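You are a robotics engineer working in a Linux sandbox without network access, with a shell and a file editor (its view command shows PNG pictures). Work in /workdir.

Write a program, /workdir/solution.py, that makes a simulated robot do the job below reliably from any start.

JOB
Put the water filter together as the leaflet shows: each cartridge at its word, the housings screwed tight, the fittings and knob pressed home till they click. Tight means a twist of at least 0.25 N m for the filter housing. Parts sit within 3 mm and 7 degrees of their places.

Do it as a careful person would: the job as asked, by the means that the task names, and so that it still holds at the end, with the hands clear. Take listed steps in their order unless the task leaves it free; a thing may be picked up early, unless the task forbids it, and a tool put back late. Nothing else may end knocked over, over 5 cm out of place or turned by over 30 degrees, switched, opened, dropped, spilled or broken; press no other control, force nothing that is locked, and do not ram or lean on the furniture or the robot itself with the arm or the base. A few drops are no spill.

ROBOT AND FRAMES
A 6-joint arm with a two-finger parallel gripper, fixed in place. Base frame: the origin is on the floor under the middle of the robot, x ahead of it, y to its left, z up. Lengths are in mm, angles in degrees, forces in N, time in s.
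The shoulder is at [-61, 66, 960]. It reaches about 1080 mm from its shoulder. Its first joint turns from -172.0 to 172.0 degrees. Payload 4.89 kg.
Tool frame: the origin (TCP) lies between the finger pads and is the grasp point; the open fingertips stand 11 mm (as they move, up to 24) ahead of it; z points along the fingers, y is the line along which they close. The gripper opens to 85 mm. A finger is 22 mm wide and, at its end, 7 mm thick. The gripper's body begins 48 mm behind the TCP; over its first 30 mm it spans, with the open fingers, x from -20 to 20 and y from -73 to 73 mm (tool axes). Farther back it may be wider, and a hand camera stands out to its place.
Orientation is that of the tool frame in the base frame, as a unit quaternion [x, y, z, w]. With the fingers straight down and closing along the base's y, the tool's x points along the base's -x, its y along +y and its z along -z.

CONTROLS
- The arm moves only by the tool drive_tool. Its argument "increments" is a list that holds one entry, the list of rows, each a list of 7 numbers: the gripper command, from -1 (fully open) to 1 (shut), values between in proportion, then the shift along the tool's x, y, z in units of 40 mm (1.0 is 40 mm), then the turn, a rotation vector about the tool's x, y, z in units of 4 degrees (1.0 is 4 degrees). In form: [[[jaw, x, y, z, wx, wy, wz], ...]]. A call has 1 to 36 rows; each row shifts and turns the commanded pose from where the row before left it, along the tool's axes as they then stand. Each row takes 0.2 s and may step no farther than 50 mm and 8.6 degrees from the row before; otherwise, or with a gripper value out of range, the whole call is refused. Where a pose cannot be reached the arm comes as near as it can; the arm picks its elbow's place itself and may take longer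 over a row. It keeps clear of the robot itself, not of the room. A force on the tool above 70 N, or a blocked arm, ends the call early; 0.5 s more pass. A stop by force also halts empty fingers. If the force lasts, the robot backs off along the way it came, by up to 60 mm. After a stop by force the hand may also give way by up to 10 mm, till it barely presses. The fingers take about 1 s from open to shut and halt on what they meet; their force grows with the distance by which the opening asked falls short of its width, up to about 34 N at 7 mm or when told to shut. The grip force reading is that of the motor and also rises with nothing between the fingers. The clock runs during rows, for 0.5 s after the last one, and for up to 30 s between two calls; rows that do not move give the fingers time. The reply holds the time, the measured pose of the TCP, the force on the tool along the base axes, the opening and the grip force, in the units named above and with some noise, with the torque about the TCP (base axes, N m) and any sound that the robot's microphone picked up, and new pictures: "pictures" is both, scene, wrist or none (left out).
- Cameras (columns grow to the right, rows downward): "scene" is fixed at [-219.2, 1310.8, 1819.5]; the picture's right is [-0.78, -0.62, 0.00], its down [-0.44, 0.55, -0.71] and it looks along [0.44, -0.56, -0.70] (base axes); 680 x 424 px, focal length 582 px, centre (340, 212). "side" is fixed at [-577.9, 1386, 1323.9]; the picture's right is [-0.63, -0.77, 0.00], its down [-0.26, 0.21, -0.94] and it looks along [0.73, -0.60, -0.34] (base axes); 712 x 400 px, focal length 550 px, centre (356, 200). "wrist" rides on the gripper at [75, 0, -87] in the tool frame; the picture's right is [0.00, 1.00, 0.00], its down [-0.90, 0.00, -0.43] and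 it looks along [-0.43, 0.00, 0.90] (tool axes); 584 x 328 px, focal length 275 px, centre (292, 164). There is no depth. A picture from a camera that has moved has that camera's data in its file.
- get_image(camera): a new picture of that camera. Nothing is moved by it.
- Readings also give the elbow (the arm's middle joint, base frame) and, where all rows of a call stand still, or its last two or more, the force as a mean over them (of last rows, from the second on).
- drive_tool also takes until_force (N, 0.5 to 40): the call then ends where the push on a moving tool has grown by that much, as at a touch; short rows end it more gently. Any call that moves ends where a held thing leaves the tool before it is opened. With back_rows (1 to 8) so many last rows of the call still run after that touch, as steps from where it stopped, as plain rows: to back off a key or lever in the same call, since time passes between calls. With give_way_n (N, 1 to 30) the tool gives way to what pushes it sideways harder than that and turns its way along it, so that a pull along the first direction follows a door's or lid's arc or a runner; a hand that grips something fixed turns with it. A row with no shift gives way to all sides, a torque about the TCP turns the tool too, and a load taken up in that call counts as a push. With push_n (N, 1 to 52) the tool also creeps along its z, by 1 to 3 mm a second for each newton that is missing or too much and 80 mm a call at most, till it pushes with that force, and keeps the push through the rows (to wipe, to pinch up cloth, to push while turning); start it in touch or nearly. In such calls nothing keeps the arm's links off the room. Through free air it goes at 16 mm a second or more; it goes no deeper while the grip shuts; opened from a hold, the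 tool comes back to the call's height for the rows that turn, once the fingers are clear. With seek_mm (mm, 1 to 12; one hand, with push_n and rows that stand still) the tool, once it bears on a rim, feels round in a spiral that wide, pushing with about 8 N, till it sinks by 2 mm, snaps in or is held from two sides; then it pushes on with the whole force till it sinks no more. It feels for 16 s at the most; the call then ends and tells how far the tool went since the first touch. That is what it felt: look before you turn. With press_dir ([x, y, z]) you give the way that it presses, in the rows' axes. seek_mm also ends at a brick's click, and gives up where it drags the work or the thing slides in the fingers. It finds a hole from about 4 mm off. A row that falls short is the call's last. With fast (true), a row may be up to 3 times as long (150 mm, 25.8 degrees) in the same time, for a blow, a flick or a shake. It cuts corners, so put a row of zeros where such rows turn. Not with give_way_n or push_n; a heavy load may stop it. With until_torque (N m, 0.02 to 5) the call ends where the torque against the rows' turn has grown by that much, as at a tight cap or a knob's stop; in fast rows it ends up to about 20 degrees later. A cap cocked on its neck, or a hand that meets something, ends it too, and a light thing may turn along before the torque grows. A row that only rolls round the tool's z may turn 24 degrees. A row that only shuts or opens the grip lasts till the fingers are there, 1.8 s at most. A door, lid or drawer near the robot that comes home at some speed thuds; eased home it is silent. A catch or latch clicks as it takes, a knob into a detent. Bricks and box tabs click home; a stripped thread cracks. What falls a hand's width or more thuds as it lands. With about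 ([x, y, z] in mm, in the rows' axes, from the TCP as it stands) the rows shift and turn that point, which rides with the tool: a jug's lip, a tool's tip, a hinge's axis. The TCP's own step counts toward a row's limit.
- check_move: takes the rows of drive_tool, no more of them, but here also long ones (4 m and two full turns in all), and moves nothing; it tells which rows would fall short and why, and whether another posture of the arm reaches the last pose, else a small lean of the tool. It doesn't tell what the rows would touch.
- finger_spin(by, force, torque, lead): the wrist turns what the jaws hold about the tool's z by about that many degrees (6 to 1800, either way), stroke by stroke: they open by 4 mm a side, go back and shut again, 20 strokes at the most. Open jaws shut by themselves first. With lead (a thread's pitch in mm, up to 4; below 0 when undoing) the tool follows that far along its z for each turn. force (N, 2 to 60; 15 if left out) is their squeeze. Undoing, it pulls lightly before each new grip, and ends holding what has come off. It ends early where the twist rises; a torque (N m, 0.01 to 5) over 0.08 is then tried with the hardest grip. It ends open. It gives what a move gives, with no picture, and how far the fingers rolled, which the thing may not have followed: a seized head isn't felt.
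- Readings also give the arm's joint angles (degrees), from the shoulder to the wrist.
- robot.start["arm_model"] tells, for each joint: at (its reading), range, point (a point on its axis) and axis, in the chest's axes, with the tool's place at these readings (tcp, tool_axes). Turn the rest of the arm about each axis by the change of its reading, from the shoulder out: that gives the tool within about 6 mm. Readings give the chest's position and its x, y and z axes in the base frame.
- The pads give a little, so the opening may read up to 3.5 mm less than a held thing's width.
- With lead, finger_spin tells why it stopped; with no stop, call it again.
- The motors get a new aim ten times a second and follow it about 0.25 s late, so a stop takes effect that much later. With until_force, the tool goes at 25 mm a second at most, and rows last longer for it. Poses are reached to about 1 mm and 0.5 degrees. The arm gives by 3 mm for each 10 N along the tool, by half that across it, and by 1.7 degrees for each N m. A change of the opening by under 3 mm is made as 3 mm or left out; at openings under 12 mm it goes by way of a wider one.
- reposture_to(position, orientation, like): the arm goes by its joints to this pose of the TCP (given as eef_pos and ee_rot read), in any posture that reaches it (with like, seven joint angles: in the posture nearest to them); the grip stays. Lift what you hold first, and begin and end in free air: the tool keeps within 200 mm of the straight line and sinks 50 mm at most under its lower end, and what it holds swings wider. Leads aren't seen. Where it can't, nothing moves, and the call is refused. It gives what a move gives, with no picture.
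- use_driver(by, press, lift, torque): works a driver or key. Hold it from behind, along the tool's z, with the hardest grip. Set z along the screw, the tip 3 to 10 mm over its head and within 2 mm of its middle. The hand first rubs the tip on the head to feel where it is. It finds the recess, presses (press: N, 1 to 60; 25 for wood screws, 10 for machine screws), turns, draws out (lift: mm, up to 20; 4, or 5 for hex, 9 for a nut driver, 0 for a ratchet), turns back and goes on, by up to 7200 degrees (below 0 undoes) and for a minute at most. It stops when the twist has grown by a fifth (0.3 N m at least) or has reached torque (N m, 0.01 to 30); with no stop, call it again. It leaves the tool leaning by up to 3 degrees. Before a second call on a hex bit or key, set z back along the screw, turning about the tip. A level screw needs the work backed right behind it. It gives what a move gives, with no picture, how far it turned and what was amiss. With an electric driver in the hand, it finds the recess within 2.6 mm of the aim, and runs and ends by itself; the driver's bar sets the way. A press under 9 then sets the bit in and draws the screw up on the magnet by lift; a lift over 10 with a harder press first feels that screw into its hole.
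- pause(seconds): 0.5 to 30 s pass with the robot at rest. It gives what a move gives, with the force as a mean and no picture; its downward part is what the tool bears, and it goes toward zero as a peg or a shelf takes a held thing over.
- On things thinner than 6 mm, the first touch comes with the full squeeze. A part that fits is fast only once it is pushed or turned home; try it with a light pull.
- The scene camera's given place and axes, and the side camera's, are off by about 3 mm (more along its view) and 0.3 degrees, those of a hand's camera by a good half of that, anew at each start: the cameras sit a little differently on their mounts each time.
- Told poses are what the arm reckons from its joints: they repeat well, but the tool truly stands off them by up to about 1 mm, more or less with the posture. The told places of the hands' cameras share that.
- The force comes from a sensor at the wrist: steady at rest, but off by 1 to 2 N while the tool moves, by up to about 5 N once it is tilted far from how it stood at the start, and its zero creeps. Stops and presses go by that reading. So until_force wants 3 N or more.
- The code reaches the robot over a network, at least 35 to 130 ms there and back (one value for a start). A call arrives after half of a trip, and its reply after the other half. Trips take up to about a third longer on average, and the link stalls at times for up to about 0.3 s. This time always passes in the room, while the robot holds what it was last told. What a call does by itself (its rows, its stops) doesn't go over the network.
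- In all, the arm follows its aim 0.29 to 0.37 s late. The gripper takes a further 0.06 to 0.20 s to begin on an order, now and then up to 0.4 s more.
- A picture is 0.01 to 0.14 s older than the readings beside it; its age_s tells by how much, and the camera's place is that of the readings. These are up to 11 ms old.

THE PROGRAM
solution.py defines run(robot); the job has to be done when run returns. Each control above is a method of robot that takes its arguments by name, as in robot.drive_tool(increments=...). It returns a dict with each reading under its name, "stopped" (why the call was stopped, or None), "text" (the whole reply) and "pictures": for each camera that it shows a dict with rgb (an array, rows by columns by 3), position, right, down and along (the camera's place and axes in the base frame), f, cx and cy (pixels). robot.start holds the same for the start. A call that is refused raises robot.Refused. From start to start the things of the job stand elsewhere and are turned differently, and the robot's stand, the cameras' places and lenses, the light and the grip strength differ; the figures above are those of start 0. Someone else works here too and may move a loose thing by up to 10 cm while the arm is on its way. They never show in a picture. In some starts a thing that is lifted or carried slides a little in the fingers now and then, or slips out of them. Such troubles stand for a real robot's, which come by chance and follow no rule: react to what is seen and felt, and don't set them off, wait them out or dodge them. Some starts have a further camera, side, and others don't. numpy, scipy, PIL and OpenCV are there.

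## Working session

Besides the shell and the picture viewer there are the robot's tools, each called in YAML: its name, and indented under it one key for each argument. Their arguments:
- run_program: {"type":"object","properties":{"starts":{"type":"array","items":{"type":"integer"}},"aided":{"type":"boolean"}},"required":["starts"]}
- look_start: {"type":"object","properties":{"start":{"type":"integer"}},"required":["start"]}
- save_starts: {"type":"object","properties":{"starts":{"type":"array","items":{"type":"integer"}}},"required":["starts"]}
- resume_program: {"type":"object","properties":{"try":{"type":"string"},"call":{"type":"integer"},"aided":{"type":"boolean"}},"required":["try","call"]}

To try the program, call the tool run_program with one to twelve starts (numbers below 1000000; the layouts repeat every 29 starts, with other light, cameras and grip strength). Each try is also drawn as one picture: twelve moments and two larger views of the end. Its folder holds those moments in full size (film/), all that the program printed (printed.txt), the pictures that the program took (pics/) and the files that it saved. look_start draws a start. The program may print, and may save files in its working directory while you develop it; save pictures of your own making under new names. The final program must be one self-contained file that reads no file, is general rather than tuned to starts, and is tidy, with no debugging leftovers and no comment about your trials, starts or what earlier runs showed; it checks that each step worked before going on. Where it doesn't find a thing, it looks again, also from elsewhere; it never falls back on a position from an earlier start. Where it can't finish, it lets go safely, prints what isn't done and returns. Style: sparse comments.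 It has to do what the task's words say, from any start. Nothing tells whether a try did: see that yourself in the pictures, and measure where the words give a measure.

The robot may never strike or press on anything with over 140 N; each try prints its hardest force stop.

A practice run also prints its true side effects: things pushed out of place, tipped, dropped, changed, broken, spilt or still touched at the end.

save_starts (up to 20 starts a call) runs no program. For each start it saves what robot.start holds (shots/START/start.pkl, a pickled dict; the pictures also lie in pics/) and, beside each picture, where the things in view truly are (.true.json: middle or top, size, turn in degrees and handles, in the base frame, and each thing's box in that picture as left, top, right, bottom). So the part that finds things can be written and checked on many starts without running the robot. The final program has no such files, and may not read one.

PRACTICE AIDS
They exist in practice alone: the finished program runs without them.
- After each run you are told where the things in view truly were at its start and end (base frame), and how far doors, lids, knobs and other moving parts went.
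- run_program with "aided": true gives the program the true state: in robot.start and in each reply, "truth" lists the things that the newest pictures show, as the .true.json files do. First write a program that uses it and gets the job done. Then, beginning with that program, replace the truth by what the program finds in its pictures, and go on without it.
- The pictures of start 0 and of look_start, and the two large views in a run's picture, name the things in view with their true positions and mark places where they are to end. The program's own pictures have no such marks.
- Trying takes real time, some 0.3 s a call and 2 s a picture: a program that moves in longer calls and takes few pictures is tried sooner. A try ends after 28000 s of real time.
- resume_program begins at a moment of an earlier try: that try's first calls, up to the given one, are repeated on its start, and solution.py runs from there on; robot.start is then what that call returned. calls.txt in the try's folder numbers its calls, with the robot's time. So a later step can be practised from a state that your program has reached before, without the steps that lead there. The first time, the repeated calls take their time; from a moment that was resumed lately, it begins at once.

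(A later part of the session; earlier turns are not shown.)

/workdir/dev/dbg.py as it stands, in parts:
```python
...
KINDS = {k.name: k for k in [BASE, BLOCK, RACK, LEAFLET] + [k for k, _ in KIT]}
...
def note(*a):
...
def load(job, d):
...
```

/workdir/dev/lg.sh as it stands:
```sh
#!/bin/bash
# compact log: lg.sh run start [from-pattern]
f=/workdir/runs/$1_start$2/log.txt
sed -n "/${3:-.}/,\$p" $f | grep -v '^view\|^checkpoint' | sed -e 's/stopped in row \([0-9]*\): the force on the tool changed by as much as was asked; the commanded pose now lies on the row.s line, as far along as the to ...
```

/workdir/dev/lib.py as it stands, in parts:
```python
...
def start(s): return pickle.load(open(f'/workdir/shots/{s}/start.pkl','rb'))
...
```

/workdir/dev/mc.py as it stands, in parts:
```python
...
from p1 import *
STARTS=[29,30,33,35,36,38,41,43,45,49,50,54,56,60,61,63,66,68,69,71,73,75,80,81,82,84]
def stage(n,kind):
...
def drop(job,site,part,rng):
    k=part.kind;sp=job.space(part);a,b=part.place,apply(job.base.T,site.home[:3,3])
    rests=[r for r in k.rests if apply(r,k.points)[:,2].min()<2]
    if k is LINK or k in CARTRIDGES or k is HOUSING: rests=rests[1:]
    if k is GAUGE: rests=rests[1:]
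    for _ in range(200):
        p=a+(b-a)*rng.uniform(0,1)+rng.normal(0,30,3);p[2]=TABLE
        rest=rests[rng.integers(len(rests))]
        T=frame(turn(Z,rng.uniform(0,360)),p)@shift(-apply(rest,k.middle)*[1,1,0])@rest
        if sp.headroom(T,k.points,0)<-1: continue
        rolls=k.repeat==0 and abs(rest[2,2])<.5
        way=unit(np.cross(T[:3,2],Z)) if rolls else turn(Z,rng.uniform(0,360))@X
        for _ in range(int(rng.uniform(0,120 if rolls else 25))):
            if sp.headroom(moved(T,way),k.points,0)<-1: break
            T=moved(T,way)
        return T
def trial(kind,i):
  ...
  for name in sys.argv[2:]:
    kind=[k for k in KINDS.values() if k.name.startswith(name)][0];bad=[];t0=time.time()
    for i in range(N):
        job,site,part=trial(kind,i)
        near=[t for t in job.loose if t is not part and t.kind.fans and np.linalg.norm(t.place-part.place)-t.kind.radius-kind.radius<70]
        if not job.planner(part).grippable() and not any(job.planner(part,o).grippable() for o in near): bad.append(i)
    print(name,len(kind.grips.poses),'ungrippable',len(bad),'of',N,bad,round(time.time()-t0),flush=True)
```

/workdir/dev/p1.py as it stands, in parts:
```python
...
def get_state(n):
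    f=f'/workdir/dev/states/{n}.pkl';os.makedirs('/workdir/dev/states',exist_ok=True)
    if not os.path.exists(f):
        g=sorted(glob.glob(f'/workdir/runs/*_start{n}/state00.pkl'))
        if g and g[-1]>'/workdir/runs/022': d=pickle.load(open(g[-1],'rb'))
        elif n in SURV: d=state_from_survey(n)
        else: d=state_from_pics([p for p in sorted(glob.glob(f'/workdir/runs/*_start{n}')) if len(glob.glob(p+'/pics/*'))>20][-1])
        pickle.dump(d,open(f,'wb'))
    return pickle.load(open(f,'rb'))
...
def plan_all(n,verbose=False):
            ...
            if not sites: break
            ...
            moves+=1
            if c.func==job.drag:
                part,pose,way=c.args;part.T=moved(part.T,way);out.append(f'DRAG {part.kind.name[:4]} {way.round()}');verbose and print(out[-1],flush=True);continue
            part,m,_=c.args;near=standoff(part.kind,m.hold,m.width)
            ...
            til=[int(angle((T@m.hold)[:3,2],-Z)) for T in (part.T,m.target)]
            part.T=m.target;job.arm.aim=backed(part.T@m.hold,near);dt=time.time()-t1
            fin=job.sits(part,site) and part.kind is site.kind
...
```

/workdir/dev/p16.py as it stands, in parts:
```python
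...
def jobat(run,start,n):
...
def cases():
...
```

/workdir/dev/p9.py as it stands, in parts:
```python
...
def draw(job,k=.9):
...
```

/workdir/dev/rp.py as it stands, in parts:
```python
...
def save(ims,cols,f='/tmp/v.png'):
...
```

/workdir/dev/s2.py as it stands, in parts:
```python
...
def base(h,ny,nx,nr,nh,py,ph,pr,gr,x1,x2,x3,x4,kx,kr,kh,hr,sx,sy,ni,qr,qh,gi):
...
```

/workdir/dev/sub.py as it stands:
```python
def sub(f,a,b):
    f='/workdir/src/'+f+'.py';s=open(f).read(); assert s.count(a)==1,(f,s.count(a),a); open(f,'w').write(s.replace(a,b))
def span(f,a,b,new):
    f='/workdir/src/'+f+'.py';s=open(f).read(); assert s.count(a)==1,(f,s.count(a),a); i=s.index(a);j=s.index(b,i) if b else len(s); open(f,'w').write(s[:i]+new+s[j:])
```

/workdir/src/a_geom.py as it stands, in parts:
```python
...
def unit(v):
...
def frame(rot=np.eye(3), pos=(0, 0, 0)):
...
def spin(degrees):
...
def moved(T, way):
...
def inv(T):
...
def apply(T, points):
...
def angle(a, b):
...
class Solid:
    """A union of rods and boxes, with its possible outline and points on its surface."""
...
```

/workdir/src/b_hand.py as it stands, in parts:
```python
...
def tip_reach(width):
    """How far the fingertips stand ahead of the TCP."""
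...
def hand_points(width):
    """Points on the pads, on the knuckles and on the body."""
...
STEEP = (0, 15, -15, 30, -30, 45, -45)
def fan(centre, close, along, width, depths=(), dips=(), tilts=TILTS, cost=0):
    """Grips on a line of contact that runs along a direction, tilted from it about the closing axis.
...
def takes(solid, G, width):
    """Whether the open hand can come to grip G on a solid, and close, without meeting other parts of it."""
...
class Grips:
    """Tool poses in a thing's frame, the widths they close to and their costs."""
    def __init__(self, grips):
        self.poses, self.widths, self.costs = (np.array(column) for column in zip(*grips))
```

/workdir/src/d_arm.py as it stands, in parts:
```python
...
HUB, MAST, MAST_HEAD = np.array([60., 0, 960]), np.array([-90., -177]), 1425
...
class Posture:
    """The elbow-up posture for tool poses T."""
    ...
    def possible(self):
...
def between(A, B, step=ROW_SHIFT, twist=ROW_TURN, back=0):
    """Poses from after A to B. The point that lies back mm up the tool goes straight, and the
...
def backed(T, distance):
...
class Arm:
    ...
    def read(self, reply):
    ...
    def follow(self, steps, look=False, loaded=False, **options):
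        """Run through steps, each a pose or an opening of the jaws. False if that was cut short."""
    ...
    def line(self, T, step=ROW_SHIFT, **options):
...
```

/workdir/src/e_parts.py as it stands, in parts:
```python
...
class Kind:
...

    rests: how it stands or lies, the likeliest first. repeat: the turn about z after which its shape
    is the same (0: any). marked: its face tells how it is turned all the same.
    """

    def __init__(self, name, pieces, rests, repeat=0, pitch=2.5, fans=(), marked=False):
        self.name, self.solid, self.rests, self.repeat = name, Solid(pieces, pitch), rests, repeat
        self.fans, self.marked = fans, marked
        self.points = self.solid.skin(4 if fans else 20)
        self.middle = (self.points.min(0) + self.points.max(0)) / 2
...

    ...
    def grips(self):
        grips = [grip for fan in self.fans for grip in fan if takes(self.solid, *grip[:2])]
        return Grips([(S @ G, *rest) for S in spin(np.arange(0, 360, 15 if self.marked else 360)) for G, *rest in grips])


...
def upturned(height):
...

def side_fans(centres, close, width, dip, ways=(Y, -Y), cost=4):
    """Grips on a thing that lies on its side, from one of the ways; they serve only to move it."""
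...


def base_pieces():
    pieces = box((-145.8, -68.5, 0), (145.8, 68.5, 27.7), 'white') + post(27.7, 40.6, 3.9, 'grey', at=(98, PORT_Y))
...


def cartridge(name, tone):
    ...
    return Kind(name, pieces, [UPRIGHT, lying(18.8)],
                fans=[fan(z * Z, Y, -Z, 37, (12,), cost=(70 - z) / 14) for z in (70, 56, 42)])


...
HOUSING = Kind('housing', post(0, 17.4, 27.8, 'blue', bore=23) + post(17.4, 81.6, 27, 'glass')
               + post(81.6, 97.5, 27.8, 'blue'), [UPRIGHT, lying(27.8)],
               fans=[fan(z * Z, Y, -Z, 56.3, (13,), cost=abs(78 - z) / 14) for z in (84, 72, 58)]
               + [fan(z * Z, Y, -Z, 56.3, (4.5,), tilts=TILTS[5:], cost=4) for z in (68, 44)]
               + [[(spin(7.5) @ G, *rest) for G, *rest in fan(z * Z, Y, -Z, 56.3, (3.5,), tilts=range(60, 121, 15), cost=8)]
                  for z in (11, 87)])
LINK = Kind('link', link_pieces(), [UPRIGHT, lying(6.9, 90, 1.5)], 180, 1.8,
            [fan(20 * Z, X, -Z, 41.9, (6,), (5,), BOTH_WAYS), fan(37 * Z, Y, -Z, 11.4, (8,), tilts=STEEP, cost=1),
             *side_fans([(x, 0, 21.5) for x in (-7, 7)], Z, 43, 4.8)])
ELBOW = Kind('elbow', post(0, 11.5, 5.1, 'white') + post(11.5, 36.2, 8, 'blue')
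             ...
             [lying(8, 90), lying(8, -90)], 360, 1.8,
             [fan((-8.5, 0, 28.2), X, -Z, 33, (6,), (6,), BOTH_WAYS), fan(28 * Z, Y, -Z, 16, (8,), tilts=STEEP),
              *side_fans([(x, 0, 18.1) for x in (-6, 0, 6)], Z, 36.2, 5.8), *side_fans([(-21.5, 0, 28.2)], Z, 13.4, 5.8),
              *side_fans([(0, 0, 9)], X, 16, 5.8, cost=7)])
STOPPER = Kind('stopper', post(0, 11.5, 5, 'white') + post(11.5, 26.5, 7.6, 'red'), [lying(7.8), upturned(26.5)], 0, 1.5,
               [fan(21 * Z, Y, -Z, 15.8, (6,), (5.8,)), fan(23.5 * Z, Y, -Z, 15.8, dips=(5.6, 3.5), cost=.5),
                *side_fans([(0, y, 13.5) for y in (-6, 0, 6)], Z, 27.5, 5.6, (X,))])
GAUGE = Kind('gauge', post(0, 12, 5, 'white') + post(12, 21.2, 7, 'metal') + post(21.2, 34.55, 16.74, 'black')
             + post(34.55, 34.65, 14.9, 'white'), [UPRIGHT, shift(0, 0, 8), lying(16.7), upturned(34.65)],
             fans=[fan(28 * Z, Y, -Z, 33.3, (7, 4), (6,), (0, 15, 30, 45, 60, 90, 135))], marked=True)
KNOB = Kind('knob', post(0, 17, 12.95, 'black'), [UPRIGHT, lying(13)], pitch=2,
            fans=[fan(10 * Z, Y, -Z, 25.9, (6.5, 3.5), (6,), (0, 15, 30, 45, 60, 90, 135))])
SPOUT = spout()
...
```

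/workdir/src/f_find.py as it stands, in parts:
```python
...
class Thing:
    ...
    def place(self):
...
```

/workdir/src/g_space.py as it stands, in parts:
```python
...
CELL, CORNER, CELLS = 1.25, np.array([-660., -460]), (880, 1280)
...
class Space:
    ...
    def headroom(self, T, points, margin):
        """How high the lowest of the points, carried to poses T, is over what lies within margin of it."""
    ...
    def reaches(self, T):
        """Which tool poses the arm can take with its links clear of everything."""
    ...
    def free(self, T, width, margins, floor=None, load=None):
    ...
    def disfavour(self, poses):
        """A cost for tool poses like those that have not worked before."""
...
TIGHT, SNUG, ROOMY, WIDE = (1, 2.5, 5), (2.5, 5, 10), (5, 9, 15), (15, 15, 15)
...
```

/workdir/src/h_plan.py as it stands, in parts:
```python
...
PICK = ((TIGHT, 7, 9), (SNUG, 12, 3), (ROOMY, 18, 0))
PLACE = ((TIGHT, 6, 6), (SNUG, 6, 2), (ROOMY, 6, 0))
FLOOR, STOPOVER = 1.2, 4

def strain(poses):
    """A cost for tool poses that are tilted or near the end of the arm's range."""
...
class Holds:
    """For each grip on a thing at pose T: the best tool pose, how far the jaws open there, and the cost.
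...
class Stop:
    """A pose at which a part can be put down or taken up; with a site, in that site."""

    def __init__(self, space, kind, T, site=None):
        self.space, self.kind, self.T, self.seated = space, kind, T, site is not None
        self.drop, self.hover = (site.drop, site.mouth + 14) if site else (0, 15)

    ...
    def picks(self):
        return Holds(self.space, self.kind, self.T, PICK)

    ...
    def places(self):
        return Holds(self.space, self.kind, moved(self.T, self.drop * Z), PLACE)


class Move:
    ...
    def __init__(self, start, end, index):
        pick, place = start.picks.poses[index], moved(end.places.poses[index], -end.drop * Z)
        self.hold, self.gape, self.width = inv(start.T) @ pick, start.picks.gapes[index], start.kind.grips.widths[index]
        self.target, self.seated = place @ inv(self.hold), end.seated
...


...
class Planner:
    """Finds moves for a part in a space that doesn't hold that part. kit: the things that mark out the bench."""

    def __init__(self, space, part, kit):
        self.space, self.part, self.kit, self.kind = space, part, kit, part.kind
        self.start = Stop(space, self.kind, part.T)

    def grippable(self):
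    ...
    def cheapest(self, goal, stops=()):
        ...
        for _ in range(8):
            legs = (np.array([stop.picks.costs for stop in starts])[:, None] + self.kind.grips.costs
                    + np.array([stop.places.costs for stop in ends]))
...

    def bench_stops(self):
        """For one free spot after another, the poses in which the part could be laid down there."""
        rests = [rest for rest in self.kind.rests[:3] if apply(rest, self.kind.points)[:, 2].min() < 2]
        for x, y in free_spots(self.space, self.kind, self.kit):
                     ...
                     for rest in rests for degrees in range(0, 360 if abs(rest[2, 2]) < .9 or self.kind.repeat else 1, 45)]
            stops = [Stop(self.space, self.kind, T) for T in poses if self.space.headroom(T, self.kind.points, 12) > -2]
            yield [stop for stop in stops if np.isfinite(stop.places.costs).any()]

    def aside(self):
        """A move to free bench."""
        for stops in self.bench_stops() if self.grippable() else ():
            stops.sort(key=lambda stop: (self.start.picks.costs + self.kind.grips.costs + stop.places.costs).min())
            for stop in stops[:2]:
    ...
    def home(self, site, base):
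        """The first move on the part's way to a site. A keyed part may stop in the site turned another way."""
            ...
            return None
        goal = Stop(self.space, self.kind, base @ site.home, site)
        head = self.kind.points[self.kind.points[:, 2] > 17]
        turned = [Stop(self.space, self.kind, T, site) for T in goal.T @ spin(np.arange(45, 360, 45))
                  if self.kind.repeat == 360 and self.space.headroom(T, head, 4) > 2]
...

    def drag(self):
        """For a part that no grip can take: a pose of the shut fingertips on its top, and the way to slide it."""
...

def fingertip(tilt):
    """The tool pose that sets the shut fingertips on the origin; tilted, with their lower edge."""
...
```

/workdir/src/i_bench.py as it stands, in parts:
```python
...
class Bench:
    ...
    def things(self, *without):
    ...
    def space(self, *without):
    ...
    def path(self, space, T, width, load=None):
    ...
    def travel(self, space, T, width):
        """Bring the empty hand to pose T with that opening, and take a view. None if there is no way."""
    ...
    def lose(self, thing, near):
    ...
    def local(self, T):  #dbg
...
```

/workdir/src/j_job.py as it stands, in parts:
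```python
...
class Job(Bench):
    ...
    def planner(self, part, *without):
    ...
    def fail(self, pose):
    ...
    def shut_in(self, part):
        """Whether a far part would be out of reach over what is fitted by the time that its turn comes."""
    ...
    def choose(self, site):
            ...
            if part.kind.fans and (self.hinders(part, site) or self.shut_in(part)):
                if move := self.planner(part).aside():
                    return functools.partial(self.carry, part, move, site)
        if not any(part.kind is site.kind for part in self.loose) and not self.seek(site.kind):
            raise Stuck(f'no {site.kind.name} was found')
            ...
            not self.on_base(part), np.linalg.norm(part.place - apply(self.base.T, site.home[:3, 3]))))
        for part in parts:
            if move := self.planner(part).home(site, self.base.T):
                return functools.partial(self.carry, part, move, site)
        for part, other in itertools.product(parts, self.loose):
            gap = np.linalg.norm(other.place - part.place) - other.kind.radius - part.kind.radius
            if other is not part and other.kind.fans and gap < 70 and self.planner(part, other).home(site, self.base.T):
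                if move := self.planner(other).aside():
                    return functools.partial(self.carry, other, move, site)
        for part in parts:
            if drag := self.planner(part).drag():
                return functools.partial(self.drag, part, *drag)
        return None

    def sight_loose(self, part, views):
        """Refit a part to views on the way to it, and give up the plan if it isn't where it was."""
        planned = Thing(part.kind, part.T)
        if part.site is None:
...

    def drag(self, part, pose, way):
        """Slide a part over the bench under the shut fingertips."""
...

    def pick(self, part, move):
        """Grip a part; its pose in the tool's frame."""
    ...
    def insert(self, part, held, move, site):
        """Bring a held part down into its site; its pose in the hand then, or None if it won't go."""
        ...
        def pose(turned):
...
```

```bash
cat > /tmp/ed3.py <<'EOF'
import sys; sys.path.insert(0,'/workdir/dev')
from sub import *
# ---- kinds
sub('e_parts','''    is the same (0: any). marked: its face tells how it is turned all the same.
    """

    def __init__(self, name, pieces, rests, repeat=0, pitch=2.5, fans=(), marked=False):
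        self.name, self.solid, self.rests, self.repeat = name, Solid(pieces, pitch), rests, repeat
        self.fans, self.marked = fans, marked
''','''    is the same (0: any). marked: its face tells how it is turned all the same. fans: its usual grips.
    spares: shallow and far-out grips, which serve only to get it out of an awkward place.
    """

    def __init__(self, name, pieces, rests, repeat=0, pitch=2.5, fans=(), spares=(), marked=False):
        self.name, self.solid, self.rests, self.repeat = name, Solid(pieces, pitch), rests, repeat
        self.fans, self.spares, self.marked = fans, spares, marked
''')
sub('e_parts','''        grips = [grip for fan in self.fans for grip in fan if takes(self.solid, *grip[:2])]
        return Grips([(S @ G, *rest) for S in spin(np.arange(0, 360, 15 if self.marked else 360)) for G, *rest in grips])
''','''        return self.all_round([grip for fan in self.fans for grip in fan if takes(self.solid, *grip[:2])])

    @functools.cached_property
    def spare_grips(self):
        return self.all_round([grip for close, along, width, centres in self.spares for centre in centres
                               for grip in fan(np.array(centre), close, along, width, (4,), (2.5, 4, 5.8),
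                                               range(0, 360, 15))])

    def all_round(self, grips):
        turns = spin(np.arange(0, 360, 15 if self.marked else 360))
        return Grips([(S @ G, *rest) for S in turns for G, *rest in grips])
''')
span('e_parts','def side_fans(','def base_pieces','''def girth(width, *heights):
    """Spare grips across a round thing."""
    return Y, -Z, width, [z * Z for z in heights]


''')
sub('e_parts','''                fans=[fan(z * Z, Y, -Z, 37, (12,), cost=(70 - z) / 14) for z in (70, 56, 42)])''',
'''                fans=[fan(z * Z, Y, -Z, 37, (12,), cost=(70 - z) / 14) for z in (70, 56, 42)],
                spares=[girth(37, 3, 15, 29, 43, 57, 70, 82)])''')
sub('e_parts','''
               + [[(spin(7.5) @ G, *rest) for G, *rest in fan(z * Z, Y, -Z, 56.3, (3.5,), tilts=range(60, 121, 15), cost=8)]
                  for z in (11, 87)])''',''',
               spares=[girth(56.3, 3, 14, 32, 49, 66, 84, 95)])''')
sub('e_parts',''', tilts=STEEP, cost=1),
             *side_fans([(x, 0, 21.5) for x in (-7, 7)], Z, 43, 4.8)])''',''', tilts=STEEP, cost=1)],
            [(X, -Z, 41.9, [z * Z for z in (8, 14, 20, 28)]), (Z, X, 43, [(x, 0, 21.5) for x in (-11, -7, 7, 11)])])''')
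sub('e_parts',''', tilts=STEEP),
              *side_fans([(x, 0, 18.1) for x in (-6, 0, 6)], Z, 36.2, 5.8), *side_fans([(-21.5, 0, 28.2)], Z, 13.4, 5.8),
              *side_fans([(0, 0, 9)], X, 16, 5.8, cost=7)])''',''', tilts=STEEP)],
             [(Z, X, 36.2, [(x, 0, 18.1) for x in (-7, 0, 7)]), (Z, X, 13.4, [(-21.5, 0, 28.2)]),
              (X, -Z, 16, [9 * Z]), (X, -Z, 33, [(-8.5, 0, z) for z in (22, 35)])])''')
sub('e_parts',''', cost=.5),
                *side_fans([(0, y, 13.5) for y in (-6, 0, 6)], Z, 27.5, 5.6, (X,))])''',''', cost=.5)],
               [girth(15.8, 10, 19, 28), (Z, Y, 27.5, [(0, y, 13.5) for y in (0, 7)])])''')
sub('e_parts','''(0, 15, 30, 45, 60, 90, 135))], marked=True)''','''(0, 15, 30, 45, 60, 90, 135))],
             spares=[girth(33.3, 27), (Z, Y, 34.6, [17.3 * Z])], marked=True)''')
sub('e_parts','''25.9, (6.5, 3.5), (6,), (0, 15, 30, 45, 60, 90, 135))])''','''25.9, (6.5, 3.5), (6,), (0, 15, 30, 45, 60, 90, 135))],
            spares=[girth(25.9, 2, 8.5, 15), (Z, Y, 17, [(0, y, 8.5) for y in (0, 8)])])''')
# ---- planner
sub('h_plan','''    def __init__(self, space, kind, T, site=None):
        self.space, self.kind, self.T, self.seated = space, kind, T, site is not None
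''','''    def __init__(self, planner, T, site=None):
        self.space, self.kind, self.grips = planner.space, planner.kind, planner.grips
        self.T, self.seated = T, site is not None
''')
sub('h_plan','Holds(self.space, self.kind, self.T, PICK)','Holds(self.space, self.kind, self.T, PICK, self.grips)')
sub('h_plan','moved(self.T, self.drop * Z), PLACE)','moved(self.T, self.drop * Z), PLACE, self.grips)')
sub('h_plan','start.kind.grips.widths[index]','start.grips.widths[index]')
sub('h_plan','''    def __init__(self, space, part, kit):
        self.space, self.part, self.kit, self.kind = space, part, kit, part.kind
        self.start = Stop(space, self.kind, part.T)
''','''    def __init__(self, space, part, kit, grips=None):
        self.space, self.part, self.kit, self.kind = space, part, kit, part.kind
        self.grips = grips or part.kind.grips
        self.start = Stop(self, part.T)
''')
sub('h_plan','[:, None] + self.kind.grips.costs','[:, None] + self.grips.costs')
sub('h_plan','if apply(rest, self.kind.points)[:, 2].min() < 2]','if rest[2, 2] > -.9 and apply(rest, self.kind.points)[:, 2].min() < 2]')
sub('h_plan','stops = [Stop(self.space, self.kind, T) for','stops = [Stop(self, T) for')
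sub('h_plan','self.start.picks.costs + self.kind.grips.costs + stop','self.start.picks.costs + self.grips.costs + stop')
sub('h_plan','goal = Stop(self.space, self.kind, base @','goal = Stop(self, base @')
sub('h_plan','turned = [Stop(self.space, self.kind, T, site)','turned = [Stop(self, T, site)')
span('h_plan','    def drag(self):','def fingertip','''    def rescue(self):
        """A move to free bench, if need be with one of the spare grips."""
        if (move := self.aside()) or not self.kind.spares:
            return move
        spares = self.kind.spare_grips
        costs = Holds(self.space, self.kind, self.part.T, PICK, spares).costs + spares.costs
        grips = (spares[i] for i in np.argsort(costs)[:np.isfinite(costs).sum()])
        grips = list(itertools.islice((grip for grip in grips if takes(self.kind.solid, *grip[:2])), 40))
        return Planner(self.space, self.part, self.kit, Grips(grips)).aside() if grips else None

    def roll(self):
        """For a round part on its side: a pose of the shut fingertips on it, and how far one stroke rolls it."""
        T, kind = self.part.T, self.kind
        if kind.repeat or abs(T[2, 2]) > .3:
            return None
        radius = kind.points[:, 0].max()
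        places = apply(T, np.outer((1, .5, 1.5), kind.middle)) + .93 * radius * Z
        tips = [G for tilt in (0, 20, 40, 55, 65) for G in spin(np.arange(0, 360, 15)) @ fingertip(tilt)]
        options = []
        for way in np.outer((.4, -.4), radius * unit(np.cross(T[:3, 2], Z))):
            poses = np.array([moved(G, place - way) for place in places for G in tips])
            costs = strain(poses) + self.space.disfavour(poses) + np.repeat((0, 2, 2), len(tips))
            for step in range(ROLLS + 2):
                costs[~self.space.free(moved(poses, step * way), 0, SNUG, FLOOR)] = np.inf
            costs[~self.space.reaches(backed(poses, 60))] = np.inf
            end = moved(T, ROLLS * way)
            if np.isfinite(costs.min()) and self.space.headroom(moved(T, 1.5 * way), kind.points, 0) > -2:
                later = min(Holds(self.space, kind, end, PICK).costs.min(), 40) + np.linalg.norm(end[:3, 3] - HUB) / 20
                options.append((costs.min() + later, poses[costs.argmin()], way))
        return min(options, key=lambda option: option[0])[1:] if options else None


''')
sub('h_plan','FLOOR, STOPOVER = 1.2, 4','FLOOR, STOPOVER, ROLLS = 1.2, 4, 3')
sub('b_hand','''(np.array(column) for column in zip(*grips))
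''','''(np.array(column) for column in zip(*grips))

    def __getitem__(self, index):
        return self.poses[index], self.widths[index], self.costs[index]
''')
# ---- job
sub('j_job','''                if move := self.planner(part).aside():
                    return functools.partial(self.carry, part, move, site)
        if not any''','''                if move := self.planner(part).rescue():
                    return functools.partial(self.carry, part, move, site)
        if not any''')
span('j_job','''        for part, other in itertools.product(parts, self.loose):''','''    def sight_loose''','''        for part in parts:
            if not part.laid and (move := self.planner(part).rescue()):
                return functools.partial(self.carry, part, move, site)
        for part, other in itertools.product(parts, self.loose):
            gap = np.linalg.norm(other.place - part.place) - other.kind.radius - part.kind.radius
            if other is not part and other.kind.fans and gap < 70:
                freed = self.planner(part, other)
                if freed.home(site, self.base.T) or not part.laid and freed.rescue():
                    if move := self.planner(other).rescue():
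                        return functools.partial(self.carry, other, move, site)
        for part in parts:
            if stroke := self.planner(part).roll():
                return functools.partial(self.roll, part, *stroke)
        return None

''')
span('j_job','    def drag(self, part, pose, way):','    def pick(','''    def roll(self, part, pose, way):
        """Roll a part over the bench under the shut fingertips."""
        arm, offset = self.arm, pose[:3, 3] - part.place
        view = self.travel(self.space(), backed(pose, 60), 0)
        if view is None:
            self.fail(pose)
        self.sight_loose(part, [view])
        for stroke in range(ROLLS):
            touch = frame(pose[:3, :3], part.place + offset + stroke * way)
            arm.line(moved(touch, 9 * Z), 8)
            arm.line(moved(touch, -5 * Z), 2, loaded=True, until_force=4)
            note('roll', part.kind.name, way, np.round(arm.pose[:3, 3] - touch[:3, 3], 1), arm.stopped, arm.force)  #dbg
            end = moved(arm.aim, 2 * way)
            arm.follow([*between(arm.aim, end, 2.5), end, end, *between(end, moved(end, 12 * Z), 3)], loaded=True)
        arm.line(backed(arm.aim, 60), 12)
        self.lose(part, part.place + ROLLS * way)

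''')
EOF
python /tmp/ed3.py; cd /workdir/dev; python - <<'EOF'
s=open('mc.py').read()
a=s.index("        near=[t for t in job.loose if t is not part"); b=s.index("    print(name,len(kind")
s=s[:a]+'''        near=[t for t in job.loose if t is not part and t.kind.fans and np.linalg.norm(t.place-part.place)-t.kind.radius-kind.radius<70]
        pl=job.planner(part)
        if pl.grippable(): continue
        if pl.rescue(): how['rescue']+=1
        elif any(job.planner(part,o).grippable() for o in near): how['neighbour']+=1
        elif pl.roll(): how['roll']+=1
        else: bad.append(i)
'''+s[b:]
s=s.replace("bad=[];t0","bad=[];how=dict(rescue=0,neighbour=0,roll=0);t0").replace("'of',N,bad,","'of',N,bad,how,")
s=s.replace("STARTS=[29,30,33,35,36,38,41,43,45,49,50,54,56,","STARTS=[29,30,33,35,36,38,41,43,45,49,54,")
open('mc.py','w').write(s)
s=open('p1.py').read()
s=s.replace("if c.func==job.drag:","if c.func==job.roll:").replace("part.T=moved(part.T,way);out.append(f'DRAG","part.T=moved(part.T,ROLLS*way);out.append(f'ROLL").replace("part.T=m.target;job.arm.aim","part.T=m.target;part.laid=not m.seated;job.arm.aim")
open('p1.py','w').write(s)
EOF
export OMP_NUM_THREADS=1; (python mc.py 48 silt link stopper knob > /tmp/m1.txt 2>&1 &  python mc.py 48 housing elbow gauge spout > /tmp/m2.txt 2>&1; wait); cat /tmp/m1.txt /tmp/m2.txt
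```

```text
silt 66 ungrippable 0 of 48 [] {'rescue': 12, 'neighbour': 0, 'roll': 0} 25
link 116 ungrippable 3 of 48 [7, 23, 26] {'rescue': 12, 'neighbour': 0, 'roll': 0} 21
stopper 100 ungrippable 5 of 48 [2, 26, 27, 33, 35] {'rescue': 27, 'neighbour': 0, 'roll': 3} 32
knob 38 ungrippable 0 of 48 [] {'rescue': 9, 'neighbour': 0, 'roll': 0} 20
housing 100 ungrippable 0 of 48 [] {'rescue': 1, 'neighbour': 0, 'roll': 0} 21
elbow 116 ungrippable 0 of 48 [] {'rescue': 23, 'neighbour': 0, 'roll': 0} 26
gauge 912 ungrippable 27 of 48 [0, 4, 5, 8, 10, 13, 14, 15, 16, 21, 22, 23, 26, 27, 28, 29, 31, 32, 33, 36, 37, 39, 40, 41, 44, 46, 47] {'rescue': 6, 'neighbour': 0, 'roll': 1} 22
Traceback (most recent call last):
  File "/workdir/dev/mc.py", line 35, in <module>
    job,site,part=trial(kind,i)
                  ~~~~~^^^^^^^^
  File "/workdir/dev/mc.py", line 29, in trial
    job,site,part=stage(n,kind);part.T=drop(job,site,part,rng);return job,site,part
                  ~~~~~^^^^^^^^
  File "/workdir/dev/mc.py", line 8, in stage
    if s.kind is kind: return job,s,[t for t in job.loose if t.kind is kind][0]
                                    ~~~~~~~~~~~~~~~~~~~~~~~~~~~~~~~~~~~~~~~~^^^
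IndexError: list index out of range
```

```bash
cat > /tmp/ed4.py <<'EOF'
import sys; sys.path.insert(0,'/workdir/dev')
from sub import *
span('h_plan','        grips = (spares[i] for i in','        return Planner(self.space, self.part, self.kit, Grips','''        order = np.argsort(costs)[:np.isfinite(costs).sum()]
        order = np.r_[order[:30], order[30::len(order) // 100 + 1]]
        grips = [spares[i] for i in order if takes(self.kind.solid, *spares[i][:2])]
''')
EOF
python /tmp/ed4.py; cd /workdir/dev; sed -i 's/^STARTS=\(.*\)$/STARTS=\1\nSTARTS=[n for n in STARTS if len(get_state(n)["loose"])>=19]/' mc.py
cat > mc2.py <<'EOF'
from mc import *
import rp
kind=[k for k in KINDS.values() if k.name.startswith(sys.argv[1])][0];ims=[]
for i in eval(sys.argv[2]):
    job,site,part=trial(kind,i);H=job.space().heights;c=((apply(inv(job.frame),part.place)[:2]-CORNER)/CELL).astype(int)
    im=cv2.applyColorMap(np.clip(H[c[1]-70:c[1]+70,c[0]-70:c[0]+70]*3.5,0,255).astype(np.uint8),cv2.COLORMAP_TURBO)[::-1]
    im=cv2.resize(im,None,fx=2,fy=2,interpolation=cv2.INTER_NEAREST);cv2.putText(im,'%s %d r%d'%(kind.name[:5],i,np.hypot(*(part.place-HUB)[:2])),(3,14),0,.5,(255,255,255),1);ims.append(im)
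rp.save(ims,4)
EOF
export OMP_NUM_THREADS=1; (python mc.py 48 link stopper > /tmp/m1.txt 2>&1 &  python mc.py 48 gauge spout > /tmp/m2.txt 2>&1; wait); cat /tmp/m1.txt /tmp/m2.txt; cat > p18.py <<'EOF'
from p16 import *
for job,part in cases():
    pl=job.planner(part);t=time.time();m=pl.rescue();print(part.kind.name,pl.grippable(),m and (m.width,m.gape,round(m.cost,1)),round(time.time()-t,1),(r:=pl.roll()) and r[1])
EOF
python p18.py
```

```text
link 116 ungrippable 2 of 48 [7, 27] {'rescue': 16, 'neighbour': 0, 'roll': 0} 20
stopper 100 ungrippable 5 of 48 [2, 19, 24, 34, 41] {'rescue': 32, 'neighbour': 0, 'roll': 3} 29
Traceback (most recent call last):
  File "/workdir/dev/mc.py", line 37, in <module>
    near=[t for t in job.loose if t is not part and t.kind.fans and np.linalg.norm(t.place-part.place)-t.kind.radius-kind.radius<70]
                                                                                           ^^^^^^^^^^
  File "/workdir/src/f_find.py", line 107, in place
    return apply(self.T, self.kind.middle)
  File "/workdir/src/a_geom.py", line 51, in apply
    return T[..., :3, :3] @ points + T[..., :3, 3]
           ~^^^^^^^^^^^^^
TypeError: 'NoneType' object is not subscriptable
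link False (np.float64(43.0), np.float64(61.0), np.float64(4.2)) 0.5 None
mineral cartridge False (np.int64(37), np.float64(55.0), np.float64(2.6)) 1.4 None
housing False None 0.1 None
elbow False (np.float64(33.0), np.float64(45.0), np.float64(5.4)) 0.5 None
```

```bash
cd /workdir/dev; sed -i 's/p=a+(b-a)\*rng.uniform(0,1)+rng.normal(0,30,3)/p=a+(b-a)*rng.uniform(0,1)+rng.normal(0,30+_\/3,3)/' mc.py; export OMP_NUM_THREADS=1; python mc.py 40 gauge spout > /tmp/m2.txt 2>&1 & cat > p19.py <<'EOF'
from p16 import *
job,part=cases()[2];sp=job.space(part);T=part.T;kind=part.kind;radius=27.8
places = apply(T, np.outer((1, .5, 1.5,.2,1.8), kind.middle)) + .93 * radius * Z
print(np.hypot(*(places-HUB)[:,:2].T))
for tilt in (40,50,55,60,65,70,75):
    tips = spin(np.arange(0, 360, 15)) @ fingertip(tilt)
    for way in np.outer((.4, -.4), radius * unit(np.cross(T[:3, 2], Z))):
        poses = np.array([moved(G, place - way) for place in places for G in tips])
        print(tilt,way@unit(HUB-part.place)>0,Posture(poses).possible().sum(),sp.reaches(poses).sum(),sp.free(poses,0,SNUG,FLOOR).sum(),sp.free(moved(poses,4*way),0,SNUG,FLOOR).sum(),sp.reaches(backed(poses,60)).sum(), sp.headroom(moved(T,1.5*way),kind.points,0))
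import rp; rp.save([draw(job,.9).copy()],1)
EOF
python p19.py; wait; cat /tmp/m2.txt
```

```text
[1063.44 1054.06 1073.29 1048.66 1079.42]
40 True 1 1 1 17 13 -0.0002360557953871023
40 False 7 7 7 0 21 -30.036310165344435
50 True 7 0 0 1 20 -0.0002360557953871023
50 False 15 0 0 0 24 -30.036310165344435
55 True 8 0 0 1 8 -0.0002360557953871023
55 False 15 0 0 0 14 -30.036310165344435
60 True 7 0 0 0 3 -0.0002360557953871023
60 False 14 0 0 0 7 -30.036310165344435
65 True 3 0 0 0 3 -0.0002360557953871023
65 False 11 0 0 0 6 -30.036310165344435
70 True 2 0 0 0 0 -0.0002360557953871023
70 False 5 0 0 0 1 -30.036310165344435
75 True 1 0 0 0 0 -0.0002360557953871023
75 False 3 0 0 0 0 -30.036310165344435
gauge 912 ungrippable 20 of 40 [0, 3, 4, 8, 10, 13, 14, 15, 16, 19, 21, 23, 26, 28, 29, 32, 33, 36, 37, 39] {'rescue': 9, 'neighbour': 0, 'roll': 1} 18
spout 498 ungrippable 0 of 40 [] {'rescue': 0, 'neighbour': 0, 'roll': 0} 12
```

View /tmp/v.png

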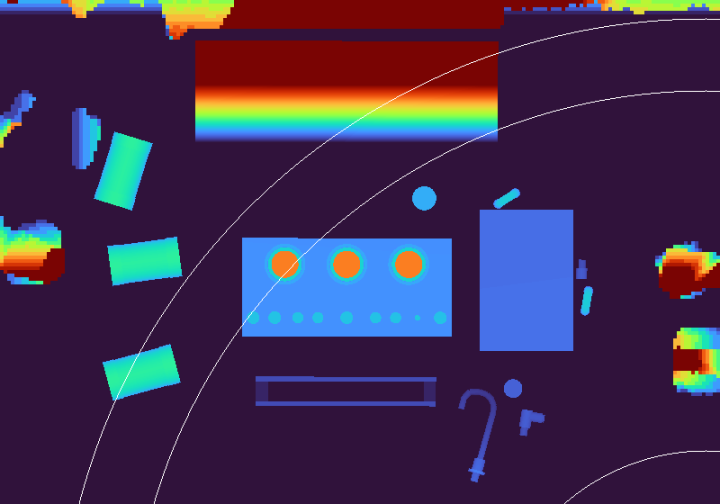

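```bash
cd /workdir/dev; cat > p20.py <<'EOF'
from p16 import *
for job in (jobat('027',137,0),jobat('027',137,3),jobat('027',137,6)):
    print([(job.local(t.T)[0].round().tolist(),job.local(t.T)[4],round(float(np.hypot(*(t.place-HUB)[:2])))) for t in job.loose if t.kind is HOUSING])
d=get_state(50);job=Job(Dummy);load(job,d);print([(job.local(t.T)[0].round().tolist(),job.local(t.T)[4],round(float(np.hypot(*(t.place-HUB)[:2])))) for t in job.loose if t.kind is HOUSING])
EOF
export OMP_NUM_THREADS=1; python p20.py; W=130 ./lg.sh 027 137 | grep -v '^base\|^load\|^held\|^insert\|^bring\|^in \|^feel' | head -70
```

```text
[([-237.0, -105.0, 28.0], -164.8, 885), ([-324.0, 115.0, 28.0], 72.9, 1063), ([-231.0, 43.0, 28.0], -172.3, 962)]
[([-237.0, -105.0, 28.0], -164.8, 885), ([-324.0, 115.0, 28.0], 72.9, 1063), ([-231.0, 43.0, 28.0], -172.3, 962)]
[([-238.0, -106.0, 28.0], -164.7, 885), ([-325.0, 115.0, 28.0], 73.0, 1063), ([-232.0, 43.0, 28.0], -172.2, 962)]
[([-237.0, -106.0, 28.0], -164.6, 884), ([-325.0, 115.0, 28.0], 73.0, 1063), ([-328.0, 29.0, 28.0], 8.0, 961)]
survey [(leaf, 1.0), (bloc, 0.68), (rack, 0.44), (hous, 0.61), (hous, 0.56), (hous, 0.46), (mine, 0.46), (carb, 0.72), (silt, 0.72
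admit housing 0.56 True ([-231.1, 43.1, 27.8]), tilt, 90.0, yaw, -172.3)
admit mineral cartridge 0.55 True ([-196.5, 28. , -0. ]), tilt, 0.0, yaw, -0.0)
admit spout 0.42 True ([177.6, -269.3, 12.3]), tilt, 94.1, yaw, 74.4)
CARRY seal ([-87.9, -143.7, 12. ]), tilt, 0.0, yaw, -0.0) to ([-86., 32., 28.]), tilt, 0.0, yaw, 0.0) seated cost 11.6 gape 24.5 t
confirm seal 0.72 [-0.1 0.3 -0. ] 0.0
confirm seal 0.74 [-0.1 -0. -0. ] 0.0
pick seal short 0.8 None opening 6.5 6.5 F [0.22 -0.01 0.38]
seated seal 0.47 1 [0.2 3. 0.2 0. ]
seated seal 0.54 1 [0.3 2.3 0.2 0. ]
press 7 [0.5 -0.3 0.6] F@9 [0.8 1. 1.7] []
seated seal 0.54 1 [0.2 2.9 0.2 0. ]
DONE seal 113.7
CARRY seal ([-0.6, -143.7, 11.9]), tilt, 0.0, yaw, 0.1) to ([0., 32., 28.]), tilt, 0.0, yaw, 15.0) seated cost 11.6 gape 24.5 tilt
confirm seal 0.72 [-0.6 0.2 -0. ] 0.0
confirm seal 0.74 [0. 0. -0.] 0.0
pick seal short 0.6 None opening 6.5 6.5 F [0.12 -0.29 0.85]
seated seal 0.44 1 [0.1 3.7 0.1 0. ]
seated seal 0.64 1 [0.1 -1. 0. 0. ]
press 7 [0.2 0.2 0.9] F@8 [0.6 -0.2 1. ] []
seated seal 0.56 1 [0.1 -1. 0. 0. ]
DONE seal 140.7
CARRY seal ([87.6, -143.9, 11.9]), tilt, 0.0, yaw, 0.1) to ([86., 32., 28.]), tilt, 0.0, yaw, 30.0) seated cost 11.6 gape 24.5 til
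confirm seal 0.74 [-1.8 0.3 -0. ] 0.0
confirm seal 0.72 [0.3 0. -0. ] 0.0
pick seal short 0.3 None opening 6.8 6.5 F [-0.08 -0.01 0.49]
seated seal 0.54 1 [0.1 2.3 0.1 0. ]
DONE seal 159.8
CARRY silt cartridge ([-205.4, 128.8, 0.1]), tilt, 0.0, yaw, 0.0) to ([-86., 32., 28.]), tilt, 0.0, yaw, 0.0) seated cost 2.1 gape
confirm silt cartridge 0.65 [-0. -0.3 -0. ] 0.0
confirm silt cartridge 0.65 [-0.1 0.7 -0. ] 0.0
pick silt cartridge short 1.3 None opening 37.2 37 F [-1.11 -0.29 1.29]
seated silt cartridge 0.69 1 [0. -0.1 0.5 0. ]
DONE silt cartridge 183.9
CARRY carbon cartridge ([-189.3, -52.3, -0. ]), tilt, 0.0, yaw, 0.1) to ([0., 32., 28.]), tilt, 0.0, yaw, -0.0) seated cost 1.2 ga
confirm carbon cartridge 0.85 [-0.7 0.1 -0. ] 0.0
confirm carbon cartridge 0.81 [0.1 -0.3 -0. ] 0.0
pick carbon cartridge short 0.7 None opening 37.2 37 F [-0.16 -0.13 0.89]
seated carbon cartridge 0.86 1 [0.1 -1.1 0.2 0. ]
DONE carbon cartridge 210.0
CARRY mineral cartridge ([-196.8, 27.7, 0. ]), tilt, 0.0, yaw, 0.1) to ([86., 32., 28.]), tilt, 0.0, yaw, 0.0) seated cost 1.4 gap
confirm mineral cartridge 0.56 [-0.3 0. -0. ] 0.0
confirm mineral cartridge 0.53 [0.2 -0.3 -0. ] 0.0
pick mineral cartridge short 0.7 None opening 37.6 37 F [-0.64 -0.2 0.75]
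seated mineral cartridge 0.59 1 [0. -0.2 0.5 0. ]
DONE mineral cartridge 237.2
CARRY housing ([-232.2, 42.6, 27.8]), tilt, 90.0, yaw, -172.2) to ([102.4, -205.6, 27.7]), tilt, 90.0, yaw, -179.9) aside cost 14.
confirm housing 0.63 [0.1 0. -0. ] 0.1
confirm housing 0.55 [-0.6 0. 0. ] 0.2
pick housing short 1.7 None opening 53.2 56.3 F [-0.31 -0.46 1.04]
confirm housing 0.47 [0.5 -4.6 -0. ] 0.1
CARRY housing ([102.1, -201.1, 27.7]), tilt, 90.0, yaw, 179.9) to ([-0., 32., 40.]), tilt, 0.0, yaw, 150.0) seated cost 6.2 gape 7
confirm housing 0.67 [-0.4 -0.2 0. ] 0.1
confirm housing 0.64 [-0.1 0.2 0. ] 0.3
pick housing short 0.4 None opening 55.9 56.3 F [-1.76 0.41 0.59]
seated housing 0.64 1 [0.1 -1. 0.5 0. ]
seated housing 0.66 1 [0.1 -1. 0.4 0. ]
stroke 320 0.02 [-0.8 -0.9 0.5] 55.9 []
stroke 640 0.09 [-0.4 -0.7 0.2] 56.4 []
stroke 960 0.01 [-0.7 0.4 0.5] 56.8 []
stopped stopped in row 33: the torque grew by the amount asked; the commanded pose is now the measured one 124 -0.31 [0.5 -1. 1. ]
stroke 1086 0.4 [-0.1 1.1 1.4] 56.8 []
seated housing 0.55 1 [0. -0.7 0.5 0. ]
DONE housing 351.1
CARRY housing ([-237.6, -105.5, 27.7]), tilt, 90.0, yaw, -164.8) to ([-270.9, -170.5, 27.7]), tilt, 90.0, yaw, 45.0) aside cost 10
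confirm housing 0.6 [0.1 -0.3 -0. ] 0.1
confirm housing 0.59 [-0.3 0.1 0. ] 0.1
pick housing short 1.3 None opening 56.8 56.3 F [0.21 -0.52 0.94]
confirm housing 0.57 [-2.5 4.9 -0. ] 0.4
CARRY housing ([-267.5, -176.5, 27.7]), tilt, 90.0, yaw, 45.6) to ([-86., 32., 40.]), tilt, 0.0, yaw, 90.0) seated cost 4.2 gape 7
```

```bash
cd /workdir/dev; cat > p21.py <<'EOF'
from p16 import *
d=get_state(50);j=Job(Dummy);load(j,d);j.extent=j.things()
for job in (jobat('027',137,0),jobat('027',137,3),jobat('027',137,6),j):
    part=max((t for t in job.loose if t.kind is HOUSING),key=lambda t:np.linalg.norm(t.place-HUB))
    pl=job.planner(part);m=pl.rescue();print(job.shut_in(part),pl.grippable(),m and (m.width,m.gape,round(m.cost,1)),(r:=pl.roll()) and r[1])
    sp=job.space(part);k=HOUSING;g=k.spare_grips
    poses=(part.T@spin(np.arange(0,360,2.5))[:,None]@g.poses[::1]);W=56.3;poses=poses.reshape(-1,4,4)
    tilt,slope=angle(poses[:,:3,2],-Z),np.abs(90-angle(poses[:,:3,1],Z))
    live=(tilt<78)&(slope<50);live[live]=Posture(poses[live]).possible();print('possible',live.sum(),end=' ')
    live[live]=sp.reaches(poses[live]);print('reach',live.sum())
    out=[]
    for i in np.flatnonzero(live):
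        h=[min(sp.headroom(backed(poses[i],b),hand_points(round(W+7))[j],TIGHT[j]) for b in (0,18,40))-(1.2,2.5,5)[j] for j in range(3)]
        out.append((round(min(h),1),round(tilt[i]),round(slope[i]),np.round(h,1),round(float(Posture(poses[i]).span)),apply(inv(part.T)@poses[i],tip_reach(W)*Z).round(1)))
    for o in sorted(out,key=lambda o:-o[0])[:8]: print('  ',o)
EOF
OMP_NUM_THREADS=1 python p21.py
```

```text
True False None None
possible 1100 reach 636
   (np.float64(4.8), 35, 33, array([ 4.8, 14.4, 24.3]), 810, array([-0.3, -0.2, 20.3]))
   (np.float64(4.8), 35, 33, array([ 4.8, 14.4, 27.4]), 810, array([-0.3, -0.2, 20.3]))
   (np.float64(4.8), 35, 33, array([ 4.8, 14.4, 27.4]), 810, array([-0.3, -0.2, 20.3]))
   (np.float64(4.8), 35, 33, array([ 4.8, 14.4, 24.3]), 810, array([-0.3, -0.2, 20.3]))
   (np.float64(3.5), 35, 33, array([ 3.5,  8.2, 24.9]), 810, array([ 1. ,  0.6, 17.7]))
   (np.float64(3.5), 35, 33, array([ 3.5,  8.2, 26.2]), 810, array([ 1. ,  0.6, 17.7]))
   (np.float64(3.5), 35, 33, array([ 3.5,  8.2, 26.2]), 810, array([ 1. ,  0.6, 17.7]))
   (np.float64(3.5), 35, 33, array([ 3.5,  8.2, 24.9]), 810, array([ 1. ,  0.6, 17.7]))
True False None None
possible 1100 reach 636
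   (np.float64(4.8), 35, 33, array([ 4.8, 14.4, 24.3]), 810, array([-0.3, -0.2, 20.3]))
   (np.float64(4.8), 35, 33, array([ 4.8, 14.4, 27.4]), 810, array([-0.3, -0.2, 20.3]))
   (np.float64(4.8), 35, 33, array([ 4.8, 14.4, 27.4]), 810, array([-0.3, -0.2, 20.3]))
   (np.float64(4.8), 35, 33, array([ 4.8, 14.4, 24.3]), 810, array([-0.3, -0.2, 20.3]))
   (np.float64(3.5), 35, 33, array([ 3.5,  8.2, 24.9]), 810, array([ 1. ,  0.6, 17.7]))
   (np.float64(3.5), 35, 33, array([ 3.5,  8.2, 26.2]), 810, array([ 1. ,  0.6, 17.7]))
   (np.float64(3.5), 35, 33, array([ 3.5,  8.2, 26.2]), 810, array([ 1. ,  0.6, 17.7]))
   (np.float64(3.5), 35, 33, array([ 3.5,  8.2, 24.9]), 810, array([ 1. ,  0.6, 17.7]))
True False None None
possible 1100 reach 32
   (np.float64(4.8), 35, 33, array([ 4.8, 14.4, 24.3]), 810, array([-0.3, -0.2, 20.3]))
   (np.float64(4.8), 35, 33, array([ 4.8, 14.4, 27.4]), 810, array([-0.3, -0.2, 20.3]))
   (np.float64(4.8), 35, 33, array([ 4.8, 14.4, 27.4]), 810, array([-0.3, -0.2, 20.3]))
   (np.float64(4.8), 35, 33, array([ 4.8, 14.4, 24.3]), 810, array([-0.3, -0.2, 20.3]))
   (np.float64(3.5), 35, 33, array([ 3.5,  8.2, 24.9]), 810, array([ 1. ,  0.6, 17.7]))
   (np.float64(3.5), 35, 33, array([ 3.5,  8.2, 26.2]), 810, array([ 1. ,  0.6, 17.7]))
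   (np.float64(3.5), 35, 33, array([ 3.5,  8.2, 26.2]), 810, array([ 1. ,  0.6, 17.7]))
   (np.float64(3.5), 35, 33, array([ 3.5,  8.2, 24.9]), 810, array([ 1. ,  0.6, 17.7]))
True False None None
possible 1380 reach 664
   (np.float64(4.8), 35, 32, array([ 4.8, 16.3, 23.3]), 810, array([-0.3, -0.2, 20.3]))
   (np.float64(4.8), 35, 32, array([ 4.8, 16.3, 27.5]), 810, array([-0.3, -0.2, 20.3]))
   (np.float64(4.8), 35, 32, array([ 4.8, 16.3, 27.5]), 810, array([-0.3, -0.2, 20.3]))
   (np.float64(4.8), 35, 32, array([ 4.8, 16.3, 23.3]), 810, array([-0.3, -0.2, 20.3]))
   (np.float64(3.5), 35, 32, array([ 3.5,  9.6, 23.8]), 810, array([ 1. ,  0.6, 17.7]))
   (np.float64(3.5), 35, 32, array([ 3.5,  9.6, 26.2]), 810, array([ 1. ,  0.6, 17.7]))
   (np.float64(3.5), 35, 32, array([ 3.5,  9.6, 26.2]), 810, array([ 1. ,  0.6, 17.7]))
   (np.float64(3.5), 35, 32, array([ 3.5,  9.6, 23.8]), 810, array([ 1. ,  0.6, 17.7]))
```

```bash
cd /workdir/dev; cat > p22.py <<'EOF'
from mc import *
job,site,part=trial(GAUGE,0);print(job.local(part.T))
pl=job.planner(part);sp=GAUGE.spare_grips
h=Holds(pl.space,GAUGE,part.T,PICK,sp);ok=np.isfinite(h.costs);print(len(ok),ok.sum(),np.unique(angle(h.poses[ok][:,:3,2],-Z).round(),return_counts=True))
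print([ (int(angle(h.poses[i][:3,2],-Z)),takes(GAUGE.solid,*sp[i][:2])) for i in np.flatnonzero(ok)[:40]])
EOF
OMP_NUM_THREADS=1 python p22.py
```

```text
(array([-103. ,  116.7,   34.6]), 'tilt', 180.0, 'yaw', 56.6)
7488 6 (array([0.]), array([6]))
[(0, True), (0, True), (0, True), (0, True), (0, True), (0, True)]
```

```bash
cd /workdir/dev; cat > p22.py <<'EOF'
from mc import *
for i in (3,4,8):
  job,site,part=trial(GAUGE,i);print(job.local(part.T))
  pl=job.planner(part);sp=GAUGE.spare_grips
  h=Holds(pl.space,GAUGE,part.T,PICK,sp);ok=np.isfinite(h.costs);print(len(ok),ok.sum(),np.unique(angle(h.poses[ok][:,:3,2],-Z).round(),return_counts=True))
for G,w,c in fan(27*Z,Y,-Z,33.3,(4,),(2.5,4,5.8),(135,150,120))[::2]:
    print(round(c,1),round(float(angle(G[:3,2],Z))),apply(upturned(34.65)@G,hand_points(33)[0])[:,2].min().round(1),takes(GAUGE.solid,G,w))
EOF
OMP_NUM_THREADS=1 python p22.py
```

```text
(array([172.2,  65.1,  34.7]), 'tilt', 180.0, 'yaw', -104.8)
7488 16 (array([0.]), array([16]))
(array([-76.9,  99. ,  34.7]), 'tilt', 180.0, 'yaw', 95.7)
7488 0 (array([], dtype=float64), array([], dtype=int64))
(array([119.5, 102.9,  34.8]), 'tilt', 180.0, 'yaw', 140.9)
7488 6 (array([0.]), array([6]))
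3.5 45 -3.0 True
3.5 45 -7.9 True
3.5 45 -3.0 True
3.5 45 -7.9 True
3.5 30 -1.3 True
3.5 30 -5.7 True
3.5 30 -1.3 True
3.5 30 -5.7 True
3.5 60 -3.9 True
3.5 60 -9.1 True
3.5 60 -3.9 True
3.5 60 -9.1 True
```

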